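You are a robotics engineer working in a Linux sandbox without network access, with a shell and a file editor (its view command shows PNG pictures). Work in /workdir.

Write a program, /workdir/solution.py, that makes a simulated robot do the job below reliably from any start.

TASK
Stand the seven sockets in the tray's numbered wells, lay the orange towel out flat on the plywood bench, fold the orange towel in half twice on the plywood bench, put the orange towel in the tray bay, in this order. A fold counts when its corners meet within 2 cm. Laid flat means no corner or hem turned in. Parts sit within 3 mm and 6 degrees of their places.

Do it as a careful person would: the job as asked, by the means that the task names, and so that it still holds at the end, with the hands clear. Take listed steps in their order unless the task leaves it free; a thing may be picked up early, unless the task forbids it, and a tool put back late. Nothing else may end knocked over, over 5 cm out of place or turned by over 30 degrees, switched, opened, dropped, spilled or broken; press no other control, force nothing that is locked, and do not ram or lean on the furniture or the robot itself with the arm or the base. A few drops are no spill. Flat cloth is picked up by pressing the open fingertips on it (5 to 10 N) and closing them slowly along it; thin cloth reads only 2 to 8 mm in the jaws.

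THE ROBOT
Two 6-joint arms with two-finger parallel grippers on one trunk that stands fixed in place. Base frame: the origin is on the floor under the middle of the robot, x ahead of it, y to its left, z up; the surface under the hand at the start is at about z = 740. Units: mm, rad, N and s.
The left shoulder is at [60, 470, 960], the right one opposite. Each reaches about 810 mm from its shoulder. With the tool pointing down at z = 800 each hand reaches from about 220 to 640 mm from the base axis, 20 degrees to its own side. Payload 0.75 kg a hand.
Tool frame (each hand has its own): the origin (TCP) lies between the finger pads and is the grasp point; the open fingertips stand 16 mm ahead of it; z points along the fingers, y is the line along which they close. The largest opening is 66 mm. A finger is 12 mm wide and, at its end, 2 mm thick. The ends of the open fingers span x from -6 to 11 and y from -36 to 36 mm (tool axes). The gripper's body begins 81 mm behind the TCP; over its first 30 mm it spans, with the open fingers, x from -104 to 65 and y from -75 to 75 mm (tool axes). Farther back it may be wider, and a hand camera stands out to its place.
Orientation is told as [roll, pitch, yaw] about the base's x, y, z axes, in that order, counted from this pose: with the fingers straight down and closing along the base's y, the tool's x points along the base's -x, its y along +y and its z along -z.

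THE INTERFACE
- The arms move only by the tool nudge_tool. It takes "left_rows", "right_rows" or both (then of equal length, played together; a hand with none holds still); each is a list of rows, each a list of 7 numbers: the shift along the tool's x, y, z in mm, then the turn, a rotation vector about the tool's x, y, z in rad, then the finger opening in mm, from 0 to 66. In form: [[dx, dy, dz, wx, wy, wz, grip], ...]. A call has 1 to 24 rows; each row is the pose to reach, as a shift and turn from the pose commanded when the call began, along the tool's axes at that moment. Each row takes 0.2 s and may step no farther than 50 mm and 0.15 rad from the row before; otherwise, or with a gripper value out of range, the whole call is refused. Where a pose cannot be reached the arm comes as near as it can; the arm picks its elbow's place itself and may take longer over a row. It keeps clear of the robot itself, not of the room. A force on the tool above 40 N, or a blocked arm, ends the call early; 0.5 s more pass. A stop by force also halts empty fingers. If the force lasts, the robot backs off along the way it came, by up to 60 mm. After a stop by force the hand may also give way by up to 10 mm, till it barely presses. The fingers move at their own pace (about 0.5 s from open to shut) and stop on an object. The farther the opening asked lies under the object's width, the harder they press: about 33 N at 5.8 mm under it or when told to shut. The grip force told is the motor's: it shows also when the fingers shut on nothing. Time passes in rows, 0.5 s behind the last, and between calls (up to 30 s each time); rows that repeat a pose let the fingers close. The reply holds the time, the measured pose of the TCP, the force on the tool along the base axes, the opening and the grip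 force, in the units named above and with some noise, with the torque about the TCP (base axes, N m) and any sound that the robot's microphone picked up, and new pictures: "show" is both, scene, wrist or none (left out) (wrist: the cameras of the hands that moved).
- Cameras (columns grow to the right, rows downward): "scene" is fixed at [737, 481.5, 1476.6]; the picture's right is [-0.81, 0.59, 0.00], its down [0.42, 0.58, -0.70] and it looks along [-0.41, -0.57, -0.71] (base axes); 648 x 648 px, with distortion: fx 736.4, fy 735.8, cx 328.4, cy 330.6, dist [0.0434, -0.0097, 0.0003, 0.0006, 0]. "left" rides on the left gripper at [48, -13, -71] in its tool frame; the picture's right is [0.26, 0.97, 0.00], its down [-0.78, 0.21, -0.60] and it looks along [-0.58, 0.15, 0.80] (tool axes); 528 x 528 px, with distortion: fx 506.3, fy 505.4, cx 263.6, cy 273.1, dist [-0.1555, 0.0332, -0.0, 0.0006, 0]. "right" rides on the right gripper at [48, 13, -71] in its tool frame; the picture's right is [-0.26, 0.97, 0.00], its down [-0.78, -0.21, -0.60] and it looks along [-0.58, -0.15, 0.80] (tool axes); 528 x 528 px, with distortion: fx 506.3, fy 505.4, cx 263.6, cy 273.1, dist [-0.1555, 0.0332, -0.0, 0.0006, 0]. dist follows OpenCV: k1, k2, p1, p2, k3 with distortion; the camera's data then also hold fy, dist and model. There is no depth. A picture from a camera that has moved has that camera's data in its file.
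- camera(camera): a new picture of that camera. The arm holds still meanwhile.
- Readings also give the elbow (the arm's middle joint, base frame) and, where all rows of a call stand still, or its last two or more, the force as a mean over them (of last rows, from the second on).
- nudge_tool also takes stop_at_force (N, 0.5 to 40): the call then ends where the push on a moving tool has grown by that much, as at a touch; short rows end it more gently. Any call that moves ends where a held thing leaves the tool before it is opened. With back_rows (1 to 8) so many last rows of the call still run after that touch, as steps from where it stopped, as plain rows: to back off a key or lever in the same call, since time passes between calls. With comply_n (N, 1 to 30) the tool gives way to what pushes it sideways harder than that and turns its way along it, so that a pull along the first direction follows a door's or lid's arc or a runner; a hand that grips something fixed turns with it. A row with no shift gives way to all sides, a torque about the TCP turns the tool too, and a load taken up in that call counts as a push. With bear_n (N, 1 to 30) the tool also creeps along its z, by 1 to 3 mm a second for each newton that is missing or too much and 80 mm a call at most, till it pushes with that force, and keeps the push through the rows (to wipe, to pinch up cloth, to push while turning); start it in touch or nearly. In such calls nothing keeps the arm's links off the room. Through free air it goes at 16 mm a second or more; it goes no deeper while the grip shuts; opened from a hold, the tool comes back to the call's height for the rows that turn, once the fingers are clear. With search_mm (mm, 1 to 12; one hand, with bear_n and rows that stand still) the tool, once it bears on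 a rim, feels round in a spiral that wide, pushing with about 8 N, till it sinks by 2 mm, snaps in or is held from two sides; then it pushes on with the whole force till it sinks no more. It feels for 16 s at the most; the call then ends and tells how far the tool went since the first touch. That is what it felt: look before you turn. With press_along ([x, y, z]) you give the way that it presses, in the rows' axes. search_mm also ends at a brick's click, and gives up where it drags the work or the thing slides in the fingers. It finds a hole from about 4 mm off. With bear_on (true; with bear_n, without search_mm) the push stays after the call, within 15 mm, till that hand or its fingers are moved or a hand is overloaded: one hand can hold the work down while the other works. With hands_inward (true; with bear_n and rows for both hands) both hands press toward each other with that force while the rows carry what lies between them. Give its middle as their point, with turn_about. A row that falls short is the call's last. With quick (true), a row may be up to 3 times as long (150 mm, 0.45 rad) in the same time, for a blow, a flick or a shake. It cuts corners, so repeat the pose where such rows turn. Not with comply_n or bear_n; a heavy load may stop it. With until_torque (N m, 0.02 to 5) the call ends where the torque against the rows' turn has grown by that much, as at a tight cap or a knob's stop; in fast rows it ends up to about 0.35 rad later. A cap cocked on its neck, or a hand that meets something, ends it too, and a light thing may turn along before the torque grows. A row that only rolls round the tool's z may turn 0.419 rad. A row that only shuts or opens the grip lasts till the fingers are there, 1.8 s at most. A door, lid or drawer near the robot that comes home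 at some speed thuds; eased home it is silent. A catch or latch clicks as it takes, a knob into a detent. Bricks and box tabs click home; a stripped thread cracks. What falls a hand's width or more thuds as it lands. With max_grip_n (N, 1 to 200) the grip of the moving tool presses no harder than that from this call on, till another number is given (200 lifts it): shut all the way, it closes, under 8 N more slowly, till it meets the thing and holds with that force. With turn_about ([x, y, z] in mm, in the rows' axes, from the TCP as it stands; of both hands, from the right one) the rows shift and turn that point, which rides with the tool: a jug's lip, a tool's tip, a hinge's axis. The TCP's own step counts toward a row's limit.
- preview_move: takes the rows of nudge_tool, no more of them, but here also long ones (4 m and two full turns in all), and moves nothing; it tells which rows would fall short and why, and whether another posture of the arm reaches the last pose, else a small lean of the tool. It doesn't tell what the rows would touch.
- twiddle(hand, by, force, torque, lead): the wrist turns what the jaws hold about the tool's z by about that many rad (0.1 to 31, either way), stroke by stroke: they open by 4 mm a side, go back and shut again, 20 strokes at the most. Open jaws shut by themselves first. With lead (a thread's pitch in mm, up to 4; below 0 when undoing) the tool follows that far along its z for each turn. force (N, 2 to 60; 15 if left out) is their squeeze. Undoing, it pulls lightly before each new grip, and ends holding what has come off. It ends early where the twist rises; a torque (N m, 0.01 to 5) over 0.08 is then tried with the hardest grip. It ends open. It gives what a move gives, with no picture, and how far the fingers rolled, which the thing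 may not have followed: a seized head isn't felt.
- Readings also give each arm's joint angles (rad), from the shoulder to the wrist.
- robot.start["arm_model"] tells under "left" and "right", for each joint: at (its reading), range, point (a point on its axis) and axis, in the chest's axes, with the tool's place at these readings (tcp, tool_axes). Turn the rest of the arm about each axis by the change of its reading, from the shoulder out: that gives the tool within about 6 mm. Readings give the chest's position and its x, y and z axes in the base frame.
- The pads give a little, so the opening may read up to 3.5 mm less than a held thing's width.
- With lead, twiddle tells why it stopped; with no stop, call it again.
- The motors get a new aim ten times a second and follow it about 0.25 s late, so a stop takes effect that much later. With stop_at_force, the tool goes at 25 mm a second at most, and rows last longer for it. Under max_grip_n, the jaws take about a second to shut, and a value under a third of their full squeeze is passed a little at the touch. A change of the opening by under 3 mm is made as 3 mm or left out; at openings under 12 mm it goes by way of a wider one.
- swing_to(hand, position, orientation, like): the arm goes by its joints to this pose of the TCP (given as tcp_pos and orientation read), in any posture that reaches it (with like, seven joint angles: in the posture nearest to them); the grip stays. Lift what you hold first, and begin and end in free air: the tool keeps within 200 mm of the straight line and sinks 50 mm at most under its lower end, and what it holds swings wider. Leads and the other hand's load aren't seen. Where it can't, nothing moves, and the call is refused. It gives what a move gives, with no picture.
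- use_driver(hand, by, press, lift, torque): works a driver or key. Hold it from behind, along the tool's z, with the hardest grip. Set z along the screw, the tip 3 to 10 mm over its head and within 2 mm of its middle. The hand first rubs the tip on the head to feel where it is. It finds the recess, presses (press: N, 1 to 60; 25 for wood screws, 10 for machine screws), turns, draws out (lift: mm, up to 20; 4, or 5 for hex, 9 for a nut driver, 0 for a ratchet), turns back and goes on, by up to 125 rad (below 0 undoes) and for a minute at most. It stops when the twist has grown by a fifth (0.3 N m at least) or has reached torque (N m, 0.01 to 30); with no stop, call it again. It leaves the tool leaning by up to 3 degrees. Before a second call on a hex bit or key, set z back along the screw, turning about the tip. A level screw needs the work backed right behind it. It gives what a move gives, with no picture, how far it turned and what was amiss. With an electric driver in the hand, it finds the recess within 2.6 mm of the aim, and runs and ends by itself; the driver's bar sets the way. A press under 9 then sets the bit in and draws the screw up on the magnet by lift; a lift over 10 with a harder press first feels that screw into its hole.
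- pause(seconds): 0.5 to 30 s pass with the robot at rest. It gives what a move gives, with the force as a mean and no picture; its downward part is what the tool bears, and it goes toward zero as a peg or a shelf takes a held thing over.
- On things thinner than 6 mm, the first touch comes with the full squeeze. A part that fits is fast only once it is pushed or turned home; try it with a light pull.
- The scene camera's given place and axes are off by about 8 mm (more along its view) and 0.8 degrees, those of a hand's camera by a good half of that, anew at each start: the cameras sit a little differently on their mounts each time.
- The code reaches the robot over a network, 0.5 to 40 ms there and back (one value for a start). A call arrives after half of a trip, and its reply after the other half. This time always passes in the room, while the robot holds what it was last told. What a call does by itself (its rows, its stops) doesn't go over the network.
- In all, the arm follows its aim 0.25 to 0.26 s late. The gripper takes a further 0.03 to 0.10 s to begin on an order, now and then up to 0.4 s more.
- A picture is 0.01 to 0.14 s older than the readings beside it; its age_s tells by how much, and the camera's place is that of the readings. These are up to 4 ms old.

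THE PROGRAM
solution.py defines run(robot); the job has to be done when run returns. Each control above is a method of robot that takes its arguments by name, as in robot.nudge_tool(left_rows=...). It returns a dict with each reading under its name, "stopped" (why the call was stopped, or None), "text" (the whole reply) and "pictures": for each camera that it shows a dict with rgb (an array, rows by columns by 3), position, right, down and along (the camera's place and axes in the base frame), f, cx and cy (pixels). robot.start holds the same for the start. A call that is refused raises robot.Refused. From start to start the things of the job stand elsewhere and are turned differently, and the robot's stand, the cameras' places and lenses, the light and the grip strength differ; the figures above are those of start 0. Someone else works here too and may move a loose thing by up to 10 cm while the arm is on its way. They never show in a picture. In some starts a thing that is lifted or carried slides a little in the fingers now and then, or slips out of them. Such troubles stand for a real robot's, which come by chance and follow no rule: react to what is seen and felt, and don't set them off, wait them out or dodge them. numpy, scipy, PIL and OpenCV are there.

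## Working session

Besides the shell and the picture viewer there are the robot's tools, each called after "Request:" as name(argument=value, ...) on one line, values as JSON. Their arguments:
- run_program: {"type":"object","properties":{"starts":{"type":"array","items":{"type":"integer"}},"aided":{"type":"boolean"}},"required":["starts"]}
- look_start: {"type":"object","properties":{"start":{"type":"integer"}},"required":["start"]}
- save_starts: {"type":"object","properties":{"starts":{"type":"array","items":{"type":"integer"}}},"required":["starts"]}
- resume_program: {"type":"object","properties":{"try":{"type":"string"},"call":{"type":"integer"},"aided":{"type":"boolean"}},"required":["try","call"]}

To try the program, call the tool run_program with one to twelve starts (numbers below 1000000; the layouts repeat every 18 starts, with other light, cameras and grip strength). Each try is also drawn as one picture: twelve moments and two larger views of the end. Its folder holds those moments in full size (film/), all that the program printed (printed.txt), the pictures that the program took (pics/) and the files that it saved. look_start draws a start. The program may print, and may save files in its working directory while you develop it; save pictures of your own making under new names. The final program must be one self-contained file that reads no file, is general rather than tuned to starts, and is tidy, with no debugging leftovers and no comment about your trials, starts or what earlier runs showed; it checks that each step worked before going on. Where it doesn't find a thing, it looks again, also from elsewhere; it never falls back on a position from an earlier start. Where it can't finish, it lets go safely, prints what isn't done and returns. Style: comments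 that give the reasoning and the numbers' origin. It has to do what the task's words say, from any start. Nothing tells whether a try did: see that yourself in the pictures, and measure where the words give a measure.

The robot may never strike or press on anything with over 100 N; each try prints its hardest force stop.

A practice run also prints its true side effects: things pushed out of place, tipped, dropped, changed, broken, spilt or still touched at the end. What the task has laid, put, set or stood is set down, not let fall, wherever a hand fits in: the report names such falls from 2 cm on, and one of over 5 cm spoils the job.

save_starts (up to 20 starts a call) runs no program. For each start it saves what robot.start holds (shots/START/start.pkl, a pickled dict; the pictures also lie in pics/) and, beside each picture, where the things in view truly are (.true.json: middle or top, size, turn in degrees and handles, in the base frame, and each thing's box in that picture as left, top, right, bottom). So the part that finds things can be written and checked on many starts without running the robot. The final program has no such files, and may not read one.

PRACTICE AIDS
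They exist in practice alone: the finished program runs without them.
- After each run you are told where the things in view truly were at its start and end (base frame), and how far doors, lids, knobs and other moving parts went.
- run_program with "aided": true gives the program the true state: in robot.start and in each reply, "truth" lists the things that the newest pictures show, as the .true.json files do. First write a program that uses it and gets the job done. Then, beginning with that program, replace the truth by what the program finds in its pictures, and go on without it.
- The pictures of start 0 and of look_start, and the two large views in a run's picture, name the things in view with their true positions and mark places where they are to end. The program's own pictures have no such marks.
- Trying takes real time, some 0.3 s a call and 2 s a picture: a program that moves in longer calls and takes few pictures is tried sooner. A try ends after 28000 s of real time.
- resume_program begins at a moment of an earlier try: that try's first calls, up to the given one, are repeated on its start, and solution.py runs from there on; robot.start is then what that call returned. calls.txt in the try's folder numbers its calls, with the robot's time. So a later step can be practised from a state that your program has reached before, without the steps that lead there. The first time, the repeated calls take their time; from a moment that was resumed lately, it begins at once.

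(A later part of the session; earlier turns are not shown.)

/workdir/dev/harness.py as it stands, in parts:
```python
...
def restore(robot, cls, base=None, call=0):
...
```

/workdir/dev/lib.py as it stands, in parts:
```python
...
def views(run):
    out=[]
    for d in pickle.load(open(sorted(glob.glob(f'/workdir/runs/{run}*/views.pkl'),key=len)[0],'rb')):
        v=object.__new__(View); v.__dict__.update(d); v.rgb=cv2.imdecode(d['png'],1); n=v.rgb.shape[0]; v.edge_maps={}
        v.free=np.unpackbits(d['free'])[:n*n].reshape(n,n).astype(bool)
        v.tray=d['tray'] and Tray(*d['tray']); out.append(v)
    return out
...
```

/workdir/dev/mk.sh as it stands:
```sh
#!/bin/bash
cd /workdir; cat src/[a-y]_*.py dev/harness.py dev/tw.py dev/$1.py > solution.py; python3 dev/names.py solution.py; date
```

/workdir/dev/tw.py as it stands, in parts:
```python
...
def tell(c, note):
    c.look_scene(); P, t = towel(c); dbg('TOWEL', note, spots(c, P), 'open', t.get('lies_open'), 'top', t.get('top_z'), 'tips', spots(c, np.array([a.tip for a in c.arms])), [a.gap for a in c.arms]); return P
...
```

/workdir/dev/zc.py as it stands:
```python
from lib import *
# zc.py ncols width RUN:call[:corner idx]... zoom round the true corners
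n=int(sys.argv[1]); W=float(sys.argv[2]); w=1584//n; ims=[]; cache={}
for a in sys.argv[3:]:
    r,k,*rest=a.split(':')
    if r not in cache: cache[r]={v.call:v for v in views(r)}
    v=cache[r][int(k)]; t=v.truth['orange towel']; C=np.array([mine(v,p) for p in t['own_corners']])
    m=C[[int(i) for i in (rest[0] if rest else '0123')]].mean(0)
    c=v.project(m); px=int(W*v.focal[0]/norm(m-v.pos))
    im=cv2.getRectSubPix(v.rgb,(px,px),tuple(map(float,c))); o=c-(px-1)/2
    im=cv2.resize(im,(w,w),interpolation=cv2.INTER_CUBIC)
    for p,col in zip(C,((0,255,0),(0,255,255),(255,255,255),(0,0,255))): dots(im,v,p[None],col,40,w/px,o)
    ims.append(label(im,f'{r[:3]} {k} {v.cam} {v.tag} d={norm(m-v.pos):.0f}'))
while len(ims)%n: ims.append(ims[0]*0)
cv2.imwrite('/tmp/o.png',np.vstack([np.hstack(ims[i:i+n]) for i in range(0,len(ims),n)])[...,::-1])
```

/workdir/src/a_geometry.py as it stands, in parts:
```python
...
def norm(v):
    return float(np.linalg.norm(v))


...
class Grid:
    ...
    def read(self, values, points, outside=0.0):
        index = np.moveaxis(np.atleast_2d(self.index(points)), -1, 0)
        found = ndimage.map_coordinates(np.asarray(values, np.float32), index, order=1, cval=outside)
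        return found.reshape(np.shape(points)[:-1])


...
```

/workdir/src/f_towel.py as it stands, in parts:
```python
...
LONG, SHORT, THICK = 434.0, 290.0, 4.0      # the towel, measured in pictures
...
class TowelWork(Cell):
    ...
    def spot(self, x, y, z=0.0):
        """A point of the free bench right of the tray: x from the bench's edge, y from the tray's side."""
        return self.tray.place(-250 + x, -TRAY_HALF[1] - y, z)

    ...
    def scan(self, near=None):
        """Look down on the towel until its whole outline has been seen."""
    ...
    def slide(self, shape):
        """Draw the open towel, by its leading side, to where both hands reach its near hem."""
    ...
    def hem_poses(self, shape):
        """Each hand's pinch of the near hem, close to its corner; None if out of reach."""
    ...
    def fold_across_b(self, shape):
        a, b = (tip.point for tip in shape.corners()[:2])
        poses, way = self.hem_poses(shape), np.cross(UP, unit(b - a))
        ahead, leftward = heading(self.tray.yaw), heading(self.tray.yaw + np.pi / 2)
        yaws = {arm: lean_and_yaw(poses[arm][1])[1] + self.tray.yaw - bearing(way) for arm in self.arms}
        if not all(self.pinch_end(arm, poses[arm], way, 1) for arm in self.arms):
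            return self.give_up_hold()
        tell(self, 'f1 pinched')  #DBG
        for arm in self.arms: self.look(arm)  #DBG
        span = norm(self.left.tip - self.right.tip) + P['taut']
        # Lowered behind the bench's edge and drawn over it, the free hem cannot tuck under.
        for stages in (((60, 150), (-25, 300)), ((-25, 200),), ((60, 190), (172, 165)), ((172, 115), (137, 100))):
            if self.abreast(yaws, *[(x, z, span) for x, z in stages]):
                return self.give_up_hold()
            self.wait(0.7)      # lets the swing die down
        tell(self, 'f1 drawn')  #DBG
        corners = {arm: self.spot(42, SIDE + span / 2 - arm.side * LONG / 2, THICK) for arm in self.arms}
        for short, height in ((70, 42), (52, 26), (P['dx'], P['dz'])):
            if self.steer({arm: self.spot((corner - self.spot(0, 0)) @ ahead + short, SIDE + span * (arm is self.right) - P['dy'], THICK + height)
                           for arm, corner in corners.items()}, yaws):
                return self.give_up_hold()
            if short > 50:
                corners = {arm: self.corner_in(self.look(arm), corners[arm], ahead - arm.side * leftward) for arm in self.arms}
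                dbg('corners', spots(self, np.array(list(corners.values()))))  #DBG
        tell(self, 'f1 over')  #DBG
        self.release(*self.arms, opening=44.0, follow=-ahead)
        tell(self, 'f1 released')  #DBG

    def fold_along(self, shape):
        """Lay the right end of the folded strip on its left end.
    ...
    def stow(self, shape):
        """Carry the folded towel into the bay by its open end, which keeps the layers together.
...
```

```bash
cd /workdir/dev; grep -v "      tip\|fits" ../runs/040*/log.txt | cut -c1-200 | tail -70
```

```text
[305 485s]    mv l tip [298.7  27.3 744.2] goal-p [-2.5 -6.7  0.8] rot [-0.3 -0.3 -0.4] F [-1.5  2.6  0.6] gap 41.80  ['stops so far: 1, the hardest at 40 N']
[305 485s] touch miss [-0.5  2.1 -0.9]
[306 486s]    mv l tip [299.3  26.4 743. ] goal-p [-3.1 -5.9  2. ] rot [-0.3 -0.2  0.3] F [-4.4 10.  12.8] gap 42.20  ['stops so far: 1, the hardest at 40 N']
[306 486s] pressed [299.3  26.4 743. ] outer z 0.95 [-4.4 10.  12.8]
[307 496s]    mv l tip [313.9  18.8 742.9] goal-p [ 2.7  6.9 -1.6] rot [ 0.8  0.8 -0.3] F [-2.9  3.4 10.3] gap 4.20  ['stops so far: 1, the hardest at 40 N']
[307 496s] pinch left tip [313.9  18.8 742.9] lean 0.10 force [-2.9  3.4 10.3] GAP 4.20
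[308 499s]    mv r tip [ 292.8 -348.1  789.8] goal-p [-5.5  4.4 -2.7] rot [0.2 0.1 0.8] F [-0.2 -0.3  1.9] gap 42.20  ['stops so far: 1, the hardest at 40 N']
[309 500s]    mv r tip [ 287.1 -343.4  764.7] goal-p [-5.4  4.1 -2.3] rot [ 0.5 -0.2  0.9] F [ 1.  -0.2  2.1] gap 42.20  ['stops so far: 1, the hardest at 40 N']
[310 502s]    mv r tip [ 286.6 -342.2  753.3] goal-p [-4.8  2.7 -2.5] rot [ 0.4 -0.2  0.8] F [0.8 1.2 1.4] gap 42.20  ['stops so far: 1, the hardest at 40 N']
[311 502s]    mv r tip [ 287.6 -344.2  744.7] goal-p [-5.1  3.2 -2. ] rot [ 0.4 -0.   0.4] F [0.6 0.8 1.6] gap 42.20  ['stops so far: 1, the hardest at 40 N']
[311 502s] touch miss [ 0.3 -0.5 -0.4]
[312 504s]    mv r tip [ 287.1 -344.5  743.1] goal-p [-4.7  3.5 -0.4] rot [ 0.4 -0.1  0.4] F [2.  0.6 1.7] gap 41.80  ['stops so far: 1, the hardest at 40 N']
[312 504s] pressed [ 287.1 -344.5  743.1] outer z 0.96 [2.  0.6 1.7]
[313 508s]    mv r tip [ 300.2 -345.2  744.1] goal-p [ 3.8  0.  -2.7] rot [ 0.2  0.1 -0.3] F [-4.7 -1.2 12.6] gap 7.20  ['stops so far: 1, the hardest at 40 N']
[313 508s] pinch right tip [ 300.2 -345.2  744.1] lean 0.10 force [-4.7 -1.2 12.6] GAP 7.20
[314 508s] TOWEL f1 pinched [[310, 467, 3], [36, 440, 21], [59, 37, 27], [321, 31, 4]] open 0.95 top 767.00 tips [[60, 59, 3], [49, 422, 4]] [4.2, 7.2]
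[317 512s]    mv l tip [ 234.7   33.9 1020.8] goal-p [-6.   0.5 19.3] rot [-2.1 -1.  -0. ] F [ 0.6 -0.8 -2.2] gap 4.20  ['stops so far: 1, the hardest at 40 N']
[317 512s]    mv r tip [ 228.5 -335.  1032.9] goal-p [-2.9  0.9  7.1] rot [ 0.7 -0.8  0.6] F [-0.8  0.6 -2.6] gap 3.00  ['stops so far: 1, the hardest at 40 N']
[319 514s]    mv l tip [232.8  35.9 931.9] goal-p [-4.  -1.8  8.1] rot [-0.9 -0.5 -0.4] F [-0.3 -1.4  0.8] gap 4.20  ['stops so far: 1, the hardest at 40 N']
[319 514s]    mv r tip [ 228.4 -332.3  937.8] goal-p [-2.6 -1.6  2.2] rot [-0.   0.   0.8] F [0.7 0.1 1. ] gap 3.00  ['stops so far: 1, the hardest at 40 N']
[321 518s]    mv l tip [430.3  36.3 894. ] goal-p [-4.5 -4.1 11. ] rot [-0.3 -0.5 -0.3] F [-1.3  2.2 -0.8] gap 4.20  ['stops so far: 1, the hardest at 40 N']
[321 518s]    mv r tip [ 422.6 -339.7  902.6] goal-p [0.1 4.2 2.4] rot [-0.2 -0.6  0.7] F [-2.7 -1.2 -0.3] gap 3.00  ['stops so far: 1, the hardest at 40 N']
[323 520s]    mv l tip [391.3  39.2 815. ] goal-p [-0.8 -6.3 25. ] rot [-1.7 -1.6  0. ] F [ 3.5 -5.5 -0.7] gap 4.20  ['stops so far: 1, the hardest at 40 N']
[323 520s]    mv r tip [ 387.7 -339.3  834.4] goal-p [-0.2  4.   5.6] rot [ 0.4 -1.3  0.5] F [ 2.4  1.6 -1.5] gap 3.00  ['stops so far: 1, the hardest at 40 N']
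[325 522s] TOWEL f1 drawn [[-23, 441, -9], [135, 436, 112], [138, 16, 99], [-9, 8, -1]] open 0.65 top 852.00 tips [[137, 37, 75], [137, 416, 94]] [4.2, 3.0]
[326 523s]    mv l tip [365.5  43.4 788.7] goal-p [-0.7 -8.4 22.1] rot [-1.8 -1.6 -0.4] F [ 3.6 -5.  -0.8] gap 4.20  ['stops so far: 1, the hardest at 40 N']
[326 523s]    mv r tip [ 366.  -335.2  792.5] goal-p [-3.4  2.1 -0.7] rot [-0.3 -0.1  0.4] F [ 1.  -0.3  1.3] gap 3.00  ['stops so far: 1, the hardest at 40 N']
[328 523s] corners [[39, 14, 4], [42, 445, 4]]
[329 525s]    mv l tip [345.4  40.9 769.9] goal-p [-1.5 -7.7 22.2] rot [-1.7 -1.3  0. ] F [ 2.2 -4.8 -0.9] gap 4.20  ['stops so far: 1, the hardest at 40 N']
[329 525s]    mv r tip [ 344.6 -336.6  770.3] goal-p [-3.2  1.6 -1. ] rot [-0.1 -0.1  0.8] F [ 0.4 -0.5  0.7] gap 3.00  ['stops so far: 1, the hardest at 40 N']
[331 525s] corners [[28, 14, 4], [35, 443, 4]]
[332 526s]    mv l tip [311.7  41.7 757.8] goal-p [-1.6 -8.1 21.4] rot [-1.8 -1.2 -0.3] F [ 2.9 -3.9 -1.8] gap 4.20  ['stops so far: 1, the hardest at 40 N']
[332 526s]    mv r tip [ 314.  -336.6  754.4] goal-p [-1.6  1.9  1.6] rot [ 0.2 -0.7  0.5] F [ 2.4  1.9 -0.2] gap 3.40  ['stops so far: 1, the hardest at 40 N']
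[333 526s] TOWEL f1 over [[-25, 438, -17], [60, 433, 34], [59, 14, 42], [-12, 8, -2]] open 0.56 top 782.00 tips [[58, 35, 18], [63, 414, 14]] [4.2, 3.4]
[334 527s]    mv l tip [291.5  42.  760.5] goal-p [-1.4 -8.2 18.7] rot [-1.8 -1.1 -0.4] F [ 1.7 -3.6 -1. ] gap 44.50  ['stops so far: 1, the hardest at 40 N']
[334 527s]    mv r tip [ 293.5 -336.7  753.2] goal-p [-1.1  2.1  2.9] rot [ 0.4 -0.9  0.8] F [ 2.2  1.6 -1.7] gap 43.70  ['stops so far: 1, the hardest at 40 N']
[335 529s]    mv l tip [291.7  42.4 824.1] goal-p [-1.6 -8.5 25.1] rot [-2.1 -1.4 -0.3] F [-0.6  0.  -1.3] gap 44.50  ['stops so far: 1, the hardest at 40 N']
[335 529s]    mv r tip [ 291.3 -337.4  819.7] goal-p [1.  2.8 6.4] rot [ 0.5 -1.1  0.7] F [ 0.2  0.2 -1.9] gap 43.70  ['stops so far: 1, the hardest at 40 N']
[336 529s] TOWEL f1 released [[-25, 438, -16], [35, 431, 12], [34, 16, 9], [-11, 8, -2]] open 0.58 top 759.00 tips [[38, 35, 84], [40, 415, 80]] [44.5, 43.7]
[337 532s]    mv l tip [ 336.1  400.6 1004.4] goal-p [-2.6 -1.7 10. ] rot [-0.2 -1.3 -0.2] F [ 1.  -0.5 -0.7] gap 66.10  ['stops so far: 1, the hardest at 40 N']
[338 536s]    mv r tip [ 364.9 -162.1 1092.5] goal-p [-5.4  1.9  4.9] rot [-0.  -0.5  0.9] F [-1.6 -3.6 -0.5] gap 65.70  ['stops so far: 1, the hardest at 40 N']
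[340 541s]    mv r tip [ 337.4 -400.8 1010.4] goal-p [-3.7  1.8  4.1] rot [ 0.4 -0.9  0.3] F [3.  1.2 0.8] gap 65.70  ['stops so far: 1, the hardest at 40 N']
[341 545s]    mv l tip [ 392.2   35.6 1091.4] goal-p [-2.9 -3.3 12.2] rot [-1.  -0.5 -0.4] F [-2.3  2.7 -1.6] gap 66.10  ['stops so far: 1, the hardest at 40 N']
[343 550s]    mv l tip [ 337.2  400.5 1005. ] goal-p [-3.7 -1.6  9.4] rot [-0.1 -1.4 -0.4] F [1.4 0.1 0.3] gap 66.10  ['stops so far: 1, the hardest at 40 N']
[344 552s]    mv r tip [ 293.1 -306.1 1097.9] goal-p [-3.5  2.2  3. ] rot [ 0.2 -0.2  0.8] F [-2.1 -1.  -1.3] gap 65.70  ['stops so far: 1, the hardest at 40 N']
[345 552s] SCAN area 0.56 open 0.58 top 759.00 [[226.0, -360.0, 724.0], [286.0, -354.0, 752.0], [288.0, 61.0, 749.0], [243.0, 70.0, 738.0]] [ 66.6 415.   47.  430.5]
[346 552s] TOWEL RESULT1 [[-25, 438, -16], [35, 431, 12], [34, 16, 9], [-11, 8, -2]] open 0.58 top 759.00 tips [[80, -324, 264], [42, 383, 358]] [66.1, 65.7]
[347 555s]    mv r tip [ 296.2 -352.7  790.3] goal-p [-5.   2.2 -1.3] rot [0.  0.1 0.8] F [ 0.5 -0.4  1.3] gap 41.40  ['stops so far: 1, the hardest at 40 N']
[348 556s]    mv r tip [ 290.1 -348.1  767.3] goal-p [-4.1 -0.1 -1.6] rot [-0.2 -0.1  0.7] F [ 1.3 -0.6  0.9] gap 41.40  ['stops so far: 1, the hardest at 40 N']
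[349 557s]    mv r tip [ 290.7 -349.1  755.4] goal-p [-3.7 -1.4 -2. ] rot [-0.3 -0.2  0.2] F [0.4 0.3 1.3] gap 41.40  ['stops so far: 1, the hardest at 40 N']
[350 558s]    mv r tip [ 290.8 -350.8  747.1] goal-p [-3.4 -0.9 -2.1] rot [-0.5 -0.   0.1] F [ 0.4 -0.2  1.4] gap 41.40  ['stops so far: 1, the hardest at 40 N']
[350 558s] touch miss [-0.3 -0.4  0.1]
[351 560s]    mv r tip [ 290.1 -351.5  745.6] goal-p [-2.8 -0.3 -0.6] rot [-0.5 -0.3  0.5] F [1.5 2.4 5.6] gap 41.00  ['stops so far: 1, the hardest at 40 N']
[351 560s] pressed [ 290.1 -351.5  745.6] outer z 1.62 [1.5 2.4 5.6]
[352 565s]    mv r tip [ 292.9 -337.9  745.3] goal-p [-2.2  2.8 -2.9] rot [0.2 0.2 0.3] F [-0.7 -2.4 10.6] gap 4.20  ['stops so far: 1, the hardest at 40 N']
[352 565s] pinch right tip [ 292.9 -337.9  745.3] lean 0.19 force [-0.7 -2.4 10.6] GAP 4.20
[353 565s] TOWEL f2 pinched [[-12, 439, 7], [41, 418, 19], [34, 19, 9], [-13, 11, -2]] open 0.54 top 765.00 tips [[79, -324, 264], [42, 415, 5]] [66.1, 4.2]
[353 565s] f2 goal [[-9, 9, 0], [-20, 436, 0], [146, 448, 0], [153, 15, 0], [42, 415, 0], [46, 34, 0]]
[354 569s]    mv r tip [294.    5.3 803.1] goal-p [4.6 2.2 6.9] rot [ 0.8 -0.3 -0.1] F [-1.2 -3.8 -0.4] gap 3.80  ['stops so far: 1, the hardest at 40 N']
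[355 570s]    mv r tip [300.8  32.7 777.9] goal-p [3.3 2.  9. ] rot [ 0.8 -0.4 -0.1] F [-2.  -4.7  0.8] gap 3.80  ['stops so far: 1, the hardest at 40 N']
[356 572s]    mv r tip [301.3  43.2 759.5] goal-p [1.8 1.3 7.5] rot [ 0.7 -0.3  0. ] F [-1.5 -5.1  3. ] gap 3.80  ['stops so far: 1, the hardest at 40 N']
[357 572s] TOWEL f2 over [[-6, 15, 12], [49, 34, 35], [36, 14, 15], [-11, 6, -3]] open 0.30 top 793.00 tips [[79, -324, 264], [47, 34, 19]] [66.1, 3.8]
[358 573s]    mv r tip [298.7  44.4 758.4] goal-p [4.4 0.1 8.6] rot [ 1.  -0.2  0. ] F [-2.2 -4.5  1.5] gap 30.00  ['stops so far: 1, the hardest at 40 N']
[359 575s]    mv r tip [296.7  40.9 808.8] goal-p [ 6.3  3.1 28.2] rot [ 2.5 -1.  -0.5] F [ 0.3  1.2 -2.2] gap 30.00  ['stops so far: 1, the hardest at 40 N']
[360 575s] TOWEL f2 released [[-8, 16, 7], [57, 5, 19], [34, 12, 9], [-12, 5, -2]] open 0.31 top 778.00 tips [[79, -324, 264], [43, 36, 69]] [66.1, 30.0]
[361 578s]    mv r tip [ 370.6  -67.2 1074.3] goal-p [ 1.7 -8.7 23. ] rot [ 1.9 -1.5 -0.5] F [ 1.2 -0.1 -1.3] gap 66.10  ['stops so far: 1, the hardest at 40 N']
[363 580s]    mv r tip [ 247.  -100.8 1087.6] goal-p [ 0.6 -5.7 13.7] rot [ 1.7 -0.9  0.1] F [1.9 3.2 1. ] gap 66.10  ['stops so far: 1, the hardest at 40 N']
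[364 580s] SCAN area 0.31 open 0.31 top 780.00 [[246.0, 62.0, 747.0], [311.0, 72.0, 759.0], [288.0, 65.0, 749.0], [242.0, 73.0, 738.0]] [67.  26.  47.8 14.8]
[365 580s] TOWEL RESULT2 [[-8, 16, 7], [57, 5, 19], [34, 12, 9], [-12, 5, -2]] open 0.31 top 780.00 tips [[79, -324, 264], [-6, 178, 348]] [66.1, 66.1]
[365 580s] real time 262.85
```

```bash
cd /workdir/dev; grep -v "      tip\|fits\|   mv" ../runs/040*/log.txt | cut -c1-200 | head -12; python3 - <<'EOF'
from lib import *
vs=views('040'); print([(v.call,v.cam[0],v.tag) for v in vs])
EOF
```

```text
[0 424s] match 0.30 424.50 [329.2, 405.8, 1027.0] [336.8, -399.0, 1025.6]
[272 424s] restored /workdir/runs/022_start1/ck_spread.pkl
[282 446s] SCAN area 1.01 open 0.98 top 750.00 [[538.0, -380.0, 743.0], [250.0, -357.0, 747.0], [272.0, 66.0, 743.0], [564.0, 56.0, 744.0]] [289.7 424.4 292.1 436.6]
[283 446s] TOWEL flat [[288, 455, 3], [-1, 435, 7], [18, 11, 3], [310, 19, 4]] open 0.98 top 750.00 tips [[77, -323, 273], [29, 114, 354]] [65.7, 66.1]
[287 453s] touch miss [ 1.9 -0.2  2. ]
[299 475s] SCAN area 1.00 open 0.97 top 750.00 [[565.0, -392.0, 743.0], [274.0, -368.0, 747.0], [287.0, 51.0, 743.0], [584.0, 41.0, 744.0]] [292.9 419.1 297.1 433.3]
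[300 475s] TOWEL slid [[315, 467, 3], [23, 445, 7], [33, 26, 3], [330, 34, 4]] open 0.97 top 750.00 tips [[65, 53, 361], [88, 480, 273]] [65.7, 66.1]
[305 485s] touch miss [-0.5  2.1 -0.9]
[306 486s] pressed [299.3  26.4 743. ] outer z 0.95 [-4.4 10.  12.8]
[307 496s] pinch left tip [313.9  18.8 742.9] lean 0.10 force [-2.9  3.4 10.3] GAP 4.20
[311 502s] touch miss [ 0.3 -0.5 -0.4]
[312 504s] pressed [ 287.1 -344.5  743.1] outer z 0.96 [2.  0.6 1.7]
[(274, 'r', 'scan'), (277, 'l', 'scan'), (280, 'r', 'scan'), (282, 'r', 'scan'), (283, 's', 'tell'), (292, 'r', 'scan'), (294, 'r', 'scan'), (296, 'r', 'scan'), (299, 'l', 'scan'), (300, 's', 'tell'), (314, 's', 'tell'), (315, 'l', 'fold_across_b'), (316, 'r', 'fold_across_b'), (325, 's', 'tell'), (327, 'l', 'fold_across_b'), (328, 'r', 'fold_across_b'), (330, 'l', 'fold_across_b'), (331, 'r', 'fold_across_b'), (333, 's', 'tell'), (336, 's', 'tell'), (339, 'r', 'scan'), (342, 'l', 'scan'), (345, 'r', 'scan'), (346, 's', 'tell'), (353, 's', 'tell'), (357, 's', 'tell'), (360, 's', 'tell'), (362, 'r', 'scan'), (364, 'r', 'scan'), (365, 's', 'tell')]
```

```bash
cd /workdir/dev; python3 zc.py 5 180 040:296:1 040:314:1 040:316:1 040:333:1 040:336:1 040:299:2 040:314:2 040:315:2 040:333:2 040:336:2 040:345:1 040:345:2 040:339:2 040:357:12 040:364:12; cat v1.py
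```

```text
from lib import *
vs=views(sys.argv[1])
tags=sys.argv[2].split(',') if len(sys.argv)>2 else ['']
sel=[v for v in vs if any(v.tag.startswith(t) or str(v.call)==t or ('-' in t and int(t.split('-')[0])<=v.call<=int(t.split('-')[1])) for t in tags)]
n=int(sys.argv[3]) if len(sys.argv)>3 else 4
w=int(sys.argv[4]) if len(sys.argv)>4 else 1584//n
ims=[label(cv2.resize(v.rgb,(w,w),interpolation=cv2.INTER_AREA),f'{v.call} {v.cam} {v.tag}') for v in sel]
while len(ims)%n: ims.append(ims[0]*0)
cv2.imwrite('/tmp/o.png',np.vstack([np.hstack(ims[i:i+n]) for i in range(0,len(ims),n)])[...,::-1])
```

View /tmp/o.png

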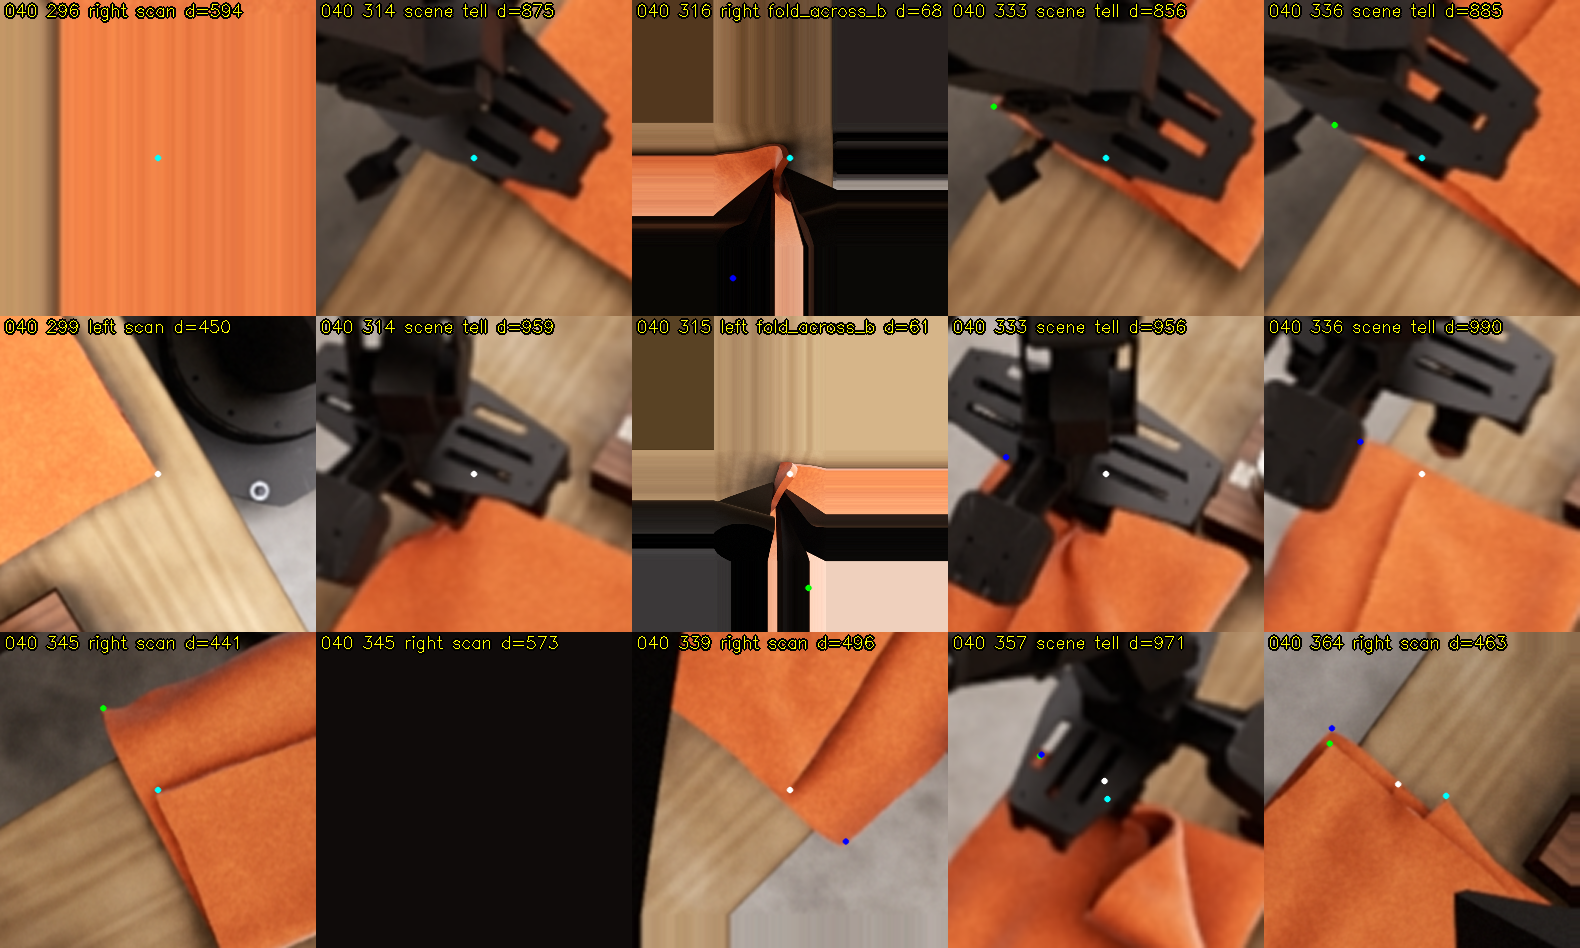

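```bash
cd /workdir && python3 - <<'EOF'
p='src/f_towel.py'; s=open(p).read()
def rep(a,b):
    global s
    assert s.count(a)==1,(s.count(a),a); s=s.replace(a,b)
rep("span = norm(self.left.tip - self.right.tip) + P['taut']","span = LONG - 2 * P['in'] + P['taut']")
rep("(((60, 150), (-25, 300)), ((-25, 200),), ((60, 190), (172, 165)), ((172, 115), (137, 100)))","(((60, 150), (-25, 315)), ((-25, 215),), ((70, 200), (220, 175)), ((205, 120), (140, 100)))")
open(p,'w').write(s)
EOF
cat > dev/t14.py <<'EOF'
P = {'hold': 60, 'in': 25, 'taut': 14, 'dx': 26, 'dz': 13, 'dy': 3}
def closeups(c, shape, before, stage): pass
def experiment(robot):
    c = restore(robot, Job); c.loose = []; c.mirages = []; c.shakes = 0; c.random = np.random.default_rng(0)
    shape = c.scan(c.spot(170, 230)); tell(c, 'flat')
    if not c.hem_poses(shape):
        c.slide(shape); shape = c.scan(c.spot(170, 230)); tell(c, 'slid')
    c.fold_across_b(shape)
    shape = c.scan(c.spot(120, 240)); tell(c, 'RESULT1')
    c.fold_along(shape)
    shape = c.scan(c.spot(120, 140)); tell(c, 'RESULT2')
    c.stow(shape)
    shape = c.scan(c.tray.pos); tell(c, 'RESULT3')
EOF
dev/mk.sh t14 && python3 -c "import solution"
```

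```text
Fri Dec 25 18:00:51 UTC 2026
```

Request:
resume_program(try="022_start1", call=272, aided=true)

```text
start 1: the program ran to its end; ended at 602 s after 99 calls; force stops 0; side effects: none; picture: runs/041_start1/film.png
truly, at the start (base frame, mm): eleven millimetre socket middle [325.0, -152.0, 758.0], turned 41.0 degrees; thirteen millimetre socket middle [272.0, 320.0, 759.0], turned -174.0 degrees; fifteen millimetre socket middle [273.0, 426.0, 760.0], turned 55.0 degrees; seventeen millimetre socket middle [322.0, 289.0, 760.0], turned 128.0 degrees; nineteen millimetre socket middle [371.0, 16.0, 761.0], turned -147.0 degrees; twenty-two millimetre socket middle [329.0, 212.0, 762.0], turned 25.0 degrees; twenty-four millimetre socket middle [307.0, 53.0, 762.0], turned 67.0 degrees; orange towel middle [518.0, -94.0, 760.0], its own corners [[552.0, -121.0, 743.0], [616.0, -29.0, 743.0], [364.0, -40.0, 743.0], [504.0, -233.0, 749.0]], 28% lying open; plywood bench top [600.0, 60.0, 740.0], turned 90.0 degrees; tray bay top [527.0, 223.0, 748.0], turned -90.0 degrees; call-out tray middle [502.0, 223.0, 760.0], turned -90.0 degrees
truly, at the end (base frame, mm): eleven millimetre socket middle [401.0, 344.0, 766.0], turned 45.0 degrees; thirteen millimetre socket middle [402.0, 312.0, 767.0], turned -163.0 degrees; fifteen millimetre socket middle [403.0, 279.0, 768.0], turned 2.0 degrees; seventeen millimetre socket middle [402.0, 242.0, 768.0], turned 121.0 degrees; nineteen millimetre socket middle [402.0, 202.0, 769.0], turned -124.0 degrees; twenty-two millimetre socket middle [403.0, 159.0, 770.0], turned 19.0 degrees; twenty-four millimetre socket middle [401.0, 113.0, 770.0], turned 77.0 degrees; orange towel middle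 [380.0, -36.0, 752.0], its own corners [[320.0, 72.0, 762.0], [317.0, 82.0, 759.0], [310.0, 62.0, 748.0], [310.0, 59.0, 743.0]], 27% lying open; plywood bench top [600.0, 60.0, 740.0], turned 90.0 degrees; tray bay top [527.0, 223.0, 748.0], turned -90.0 degrees; red tape gun middle [459.0, 469.0, 769.0], turned 2.0 degrees; call-out tray middle [501.0, 223.0, 760.0], turned -90.0 degrees; brown carton right bottom flap middle [370.0, 640.0, 744.0], turned to -0.0 degrees (shut 90.0, open 0.0); brown carton right wall middle [455.0, 640.0, 744.0], turned to 2.0 degrees (shut 90.0, open 0.0); brown carton back bottom flap middle [366.0, 675.0, 751.0], turned to 0.0 degrees (shut 90.0, open 0.0); brown carton back wall middle [455.0, 675.0, 751.0], turned to 178.0 degrees (shut 90.0, open 0.0)
truly, parts that move: brown carton right bottom flap turns from 90 (shut) to 0 (open) degrees: -0 at the start, -0 to -0 on the way, -0 at the end; brown carton back bottom flap turns from 90 (shut) to 0 (open) degrees: 0 at the start, 0 to 0 on the way, 0 at the end; brown carton right wall turns from 90 (shut) to 0 (open) degrees: 2 at the start, 2 to 2 on the way, 2 at the end; brown carton back wall turns from 90 (shut) to 0 (open) degrees: 178 at the start, 178 to 178 on the way, 178 at the end
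```

```bash
cd /workdir/dev; grep -v "      tip\|fits\|   mv\|touch miss\|pressed" ../runs/041*/log.txt | cut -c1-200 | tail -32; python3 - <<'EOF'
from lib import *
vs=views('041'); print([(v.call,v.cam[0],v.tag[:4]) for v in vs])
EOF
```

```text
[0 424s] match 0.30 424.50 [329.2, 405.8, 1027.0] [336.8, -399.0, 1025.6]
[272 424s] restored /workdir/runs/022_start1/ck_spread.pkl
[282 446s] SCAN area 1.01 open 0.98 top 750.00 [[538.0, -380.0, 743.0], [250.0, -357.0, 747.0], [272.0, 66.0, 743.0], [564.0, 56.0, 744.0]] [289.7 424.4 292.1 436.6]
[283 446s] TOWEL flat [[288, 455, 3], [-1, 435, 7], [18, 11, 3], [310, 19, 4]] open 0.98 top 750.00 tips [[77, -322, 274], [29, 112, 354]] [65.7, 66.1]
[298 469s] SCAN area 1.00 open 0.96 top 750.00 [[568.0, -392.0, 743.0], [277.0, -370.0, 747.0], [288.0, 49.0, 743.0], [585.0, 40.0, 744.0]] [292.7 419.1 297.1 432.2]
[299 469s] TOWEL slid [[318, 467, 3], [26, 447, 7], [34, 28, 3], [331, 35, 4]] open 0.96 top 750.00 tips [[76, -322, 273], [94, 94, 342]] [65.7, 66.1]
[306 486s] pinch left tip [314.4  15.4 743.1] lean 0.10 force [-2.3  2.2 11.4] GAP 3.40
[312 504s] pinch right tip [ 304.2 -346.   743.5] lean 0.10 force [-3.8 -1.3 10.9] GAP 3.80
[313 504s] TOWEL f1 pinched [[313, 466, 3], [43, 447, 27], [69, 35, 25], [320, 30, 4]] open 0.94 top 767.00 tips [[61, 62, 3], [53, 423, 4]] [3.4, 3.8]
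[324 518s] TOWEL f1 drawn [[60, 457, 8], [135, 452, 119], [142, 17, 98], [59, 24, 3]] open 0.51 top 859.00 tips [[131, 44, 79], [138, 436, 93]] [3.0, 3.4]
[327 520s] corners [[57, 25, 4], [59, 456, 4]]
[330 521s] corners [[57, 24, 4], [59, 456, 4]]
[332 522s] TOWEL f1 over [[57, 456, 7], [79, 451, 39], [89, 13, 30], [52, 24, 3]] open 0.50 top 779.00 tips [[81, 42, 10], [83, 436, 12]] [3.0, 3.4]
[335 525s] TOWEL f1 released [[55, 445, 7], [50, 442, 14], [61, 9, 13], [61, 15, 3]] open 0.51 top 762.00 tips [[65, 33, 71], [59, 442, 79]] [44.5, 44.1]
[344 549s] SCAN area 0.52 open 0.51 top 762.00 [[306.0, -368.0, 747.0], [301.0, -365.0, 754.0], [315.0, 68.0, 753.0], [315.0, 62.0, 743.0]] [  9.1 433.1  11.7 430.1]
[345 549s] TOWEL RESULT1 [[55, 445, 7], [50, 442, 14], [61, 9, 13], [61, 15, 3]] open 0.51 top 762.00 tips [[76, -321, 267], [168, 455, 356]] [65.4, 66.1]
[351 567s] pinch right tip [ 364.2 -343.5  744.9] lean 0.19 force [-2.8 -3.2 13. ] GAP 8.40
[352 567s] TOWEL f2 pinched [[74, 449, 13], [66, 446, 19], [60, 16, 12], [60, 19, 3]] open 0.49 top 769.00 tips [[76, -322, 267], [113, 420, 5]] [65.4, 8.4]
[352 567s] f2 goal [[61, 9, 0], [49, 443, 0], [198, 451, 0], [207, 15, 0], [113, 420, 0], [118, 35, 0]]
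[356 573s] TOWEL f2 over [[80, 57, 39], [74, 50, 47], [62, 11, 11], [62, 14, 3]] open 0.25 top 797.00 tips [[75, -322, 267], [121, 36, 20]] [65.4, 8.4]
[359 581s] TOWEL f2 released [[69, 6, 22], [66, -4, 19], [59, 16, 8], [59, 19, 3]] open 0.27 top 777.00 tips [[75, -322, 268], [117, 36, 70]] [65.4, 30.0]
[361 585s] SCAN area 0.28 open 0.27 top 777.00 [[323.0, 71.0, 762.0], [320.0, 81.0, 759.0], [313.0, 61.0, 748.0], [313.0, 58.0, 743.0]] [10.9 23.9  5.8 25.1]
[362 585s] TOWEL RESULT2 [[69, 6, 22], [66, -4, 19], [59, 16, 8], [59, 19, 3]] open 0.27 top 777.00 tips [[75, -322, 268], [118, 148, 335]] [65.4, 65.7]
[370 601s] SCAN area 0.26 open 0.27 top 777.00 [[323.0, 71.0, 762.0], [320.0, 81.0, 759.0], [313.0, 61.0, 748.0], [313.0, 58.0, 743.0]] [10.9 23.9  5.8 25.1]
[371 601s] TOWEL RESULT3 [[69, 6, 22], [66, -4, 19], [59, 16, 8], [59, 19, 3]] open 0.27 top 777.00 tips [[78, -323, 268], [118, 216, 354]] [65.4, 65.7]
[371 601s] real time 254.05
[(274, 'r', 'scan'), (277, 'l', 'scan'), (280, 'r', 'scan'), (282, 'r', 'scan'), (283, 's', 'tell'), (292, 'r', 'scan'), (294, 'r', 'scan'), (296, 'r', 'scan'), (298, 'r', 'scan'), (299, 's', 'tell'), (313, 's', 'tell'), (314, 'l', 'fold'), (315, 'r', 'fold'), (324, 's', 'tell'), (326, 'l', 'fold'), (327, 'r', 'fold'), (329, 'l', 'fold'), (330, 'r', 'fold'), (332, 's', 'tell'), (335, 's', 'tell'), (338, 'r', 'scan'), (341, 'l', 'scan'), (344, 'r', 'scan'), (345, 's', 'tell'), (352, 's', 'tell'), (356, 's', 'tell'), (359, 's', 'tell'), (361, 'r', 'scan'), (362, 's', 'tell'), (365, 'l', 'scan'), (367, 'l', 'scan'), (370, 'r', 'scan'), (371, 's', 'tell')]
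```

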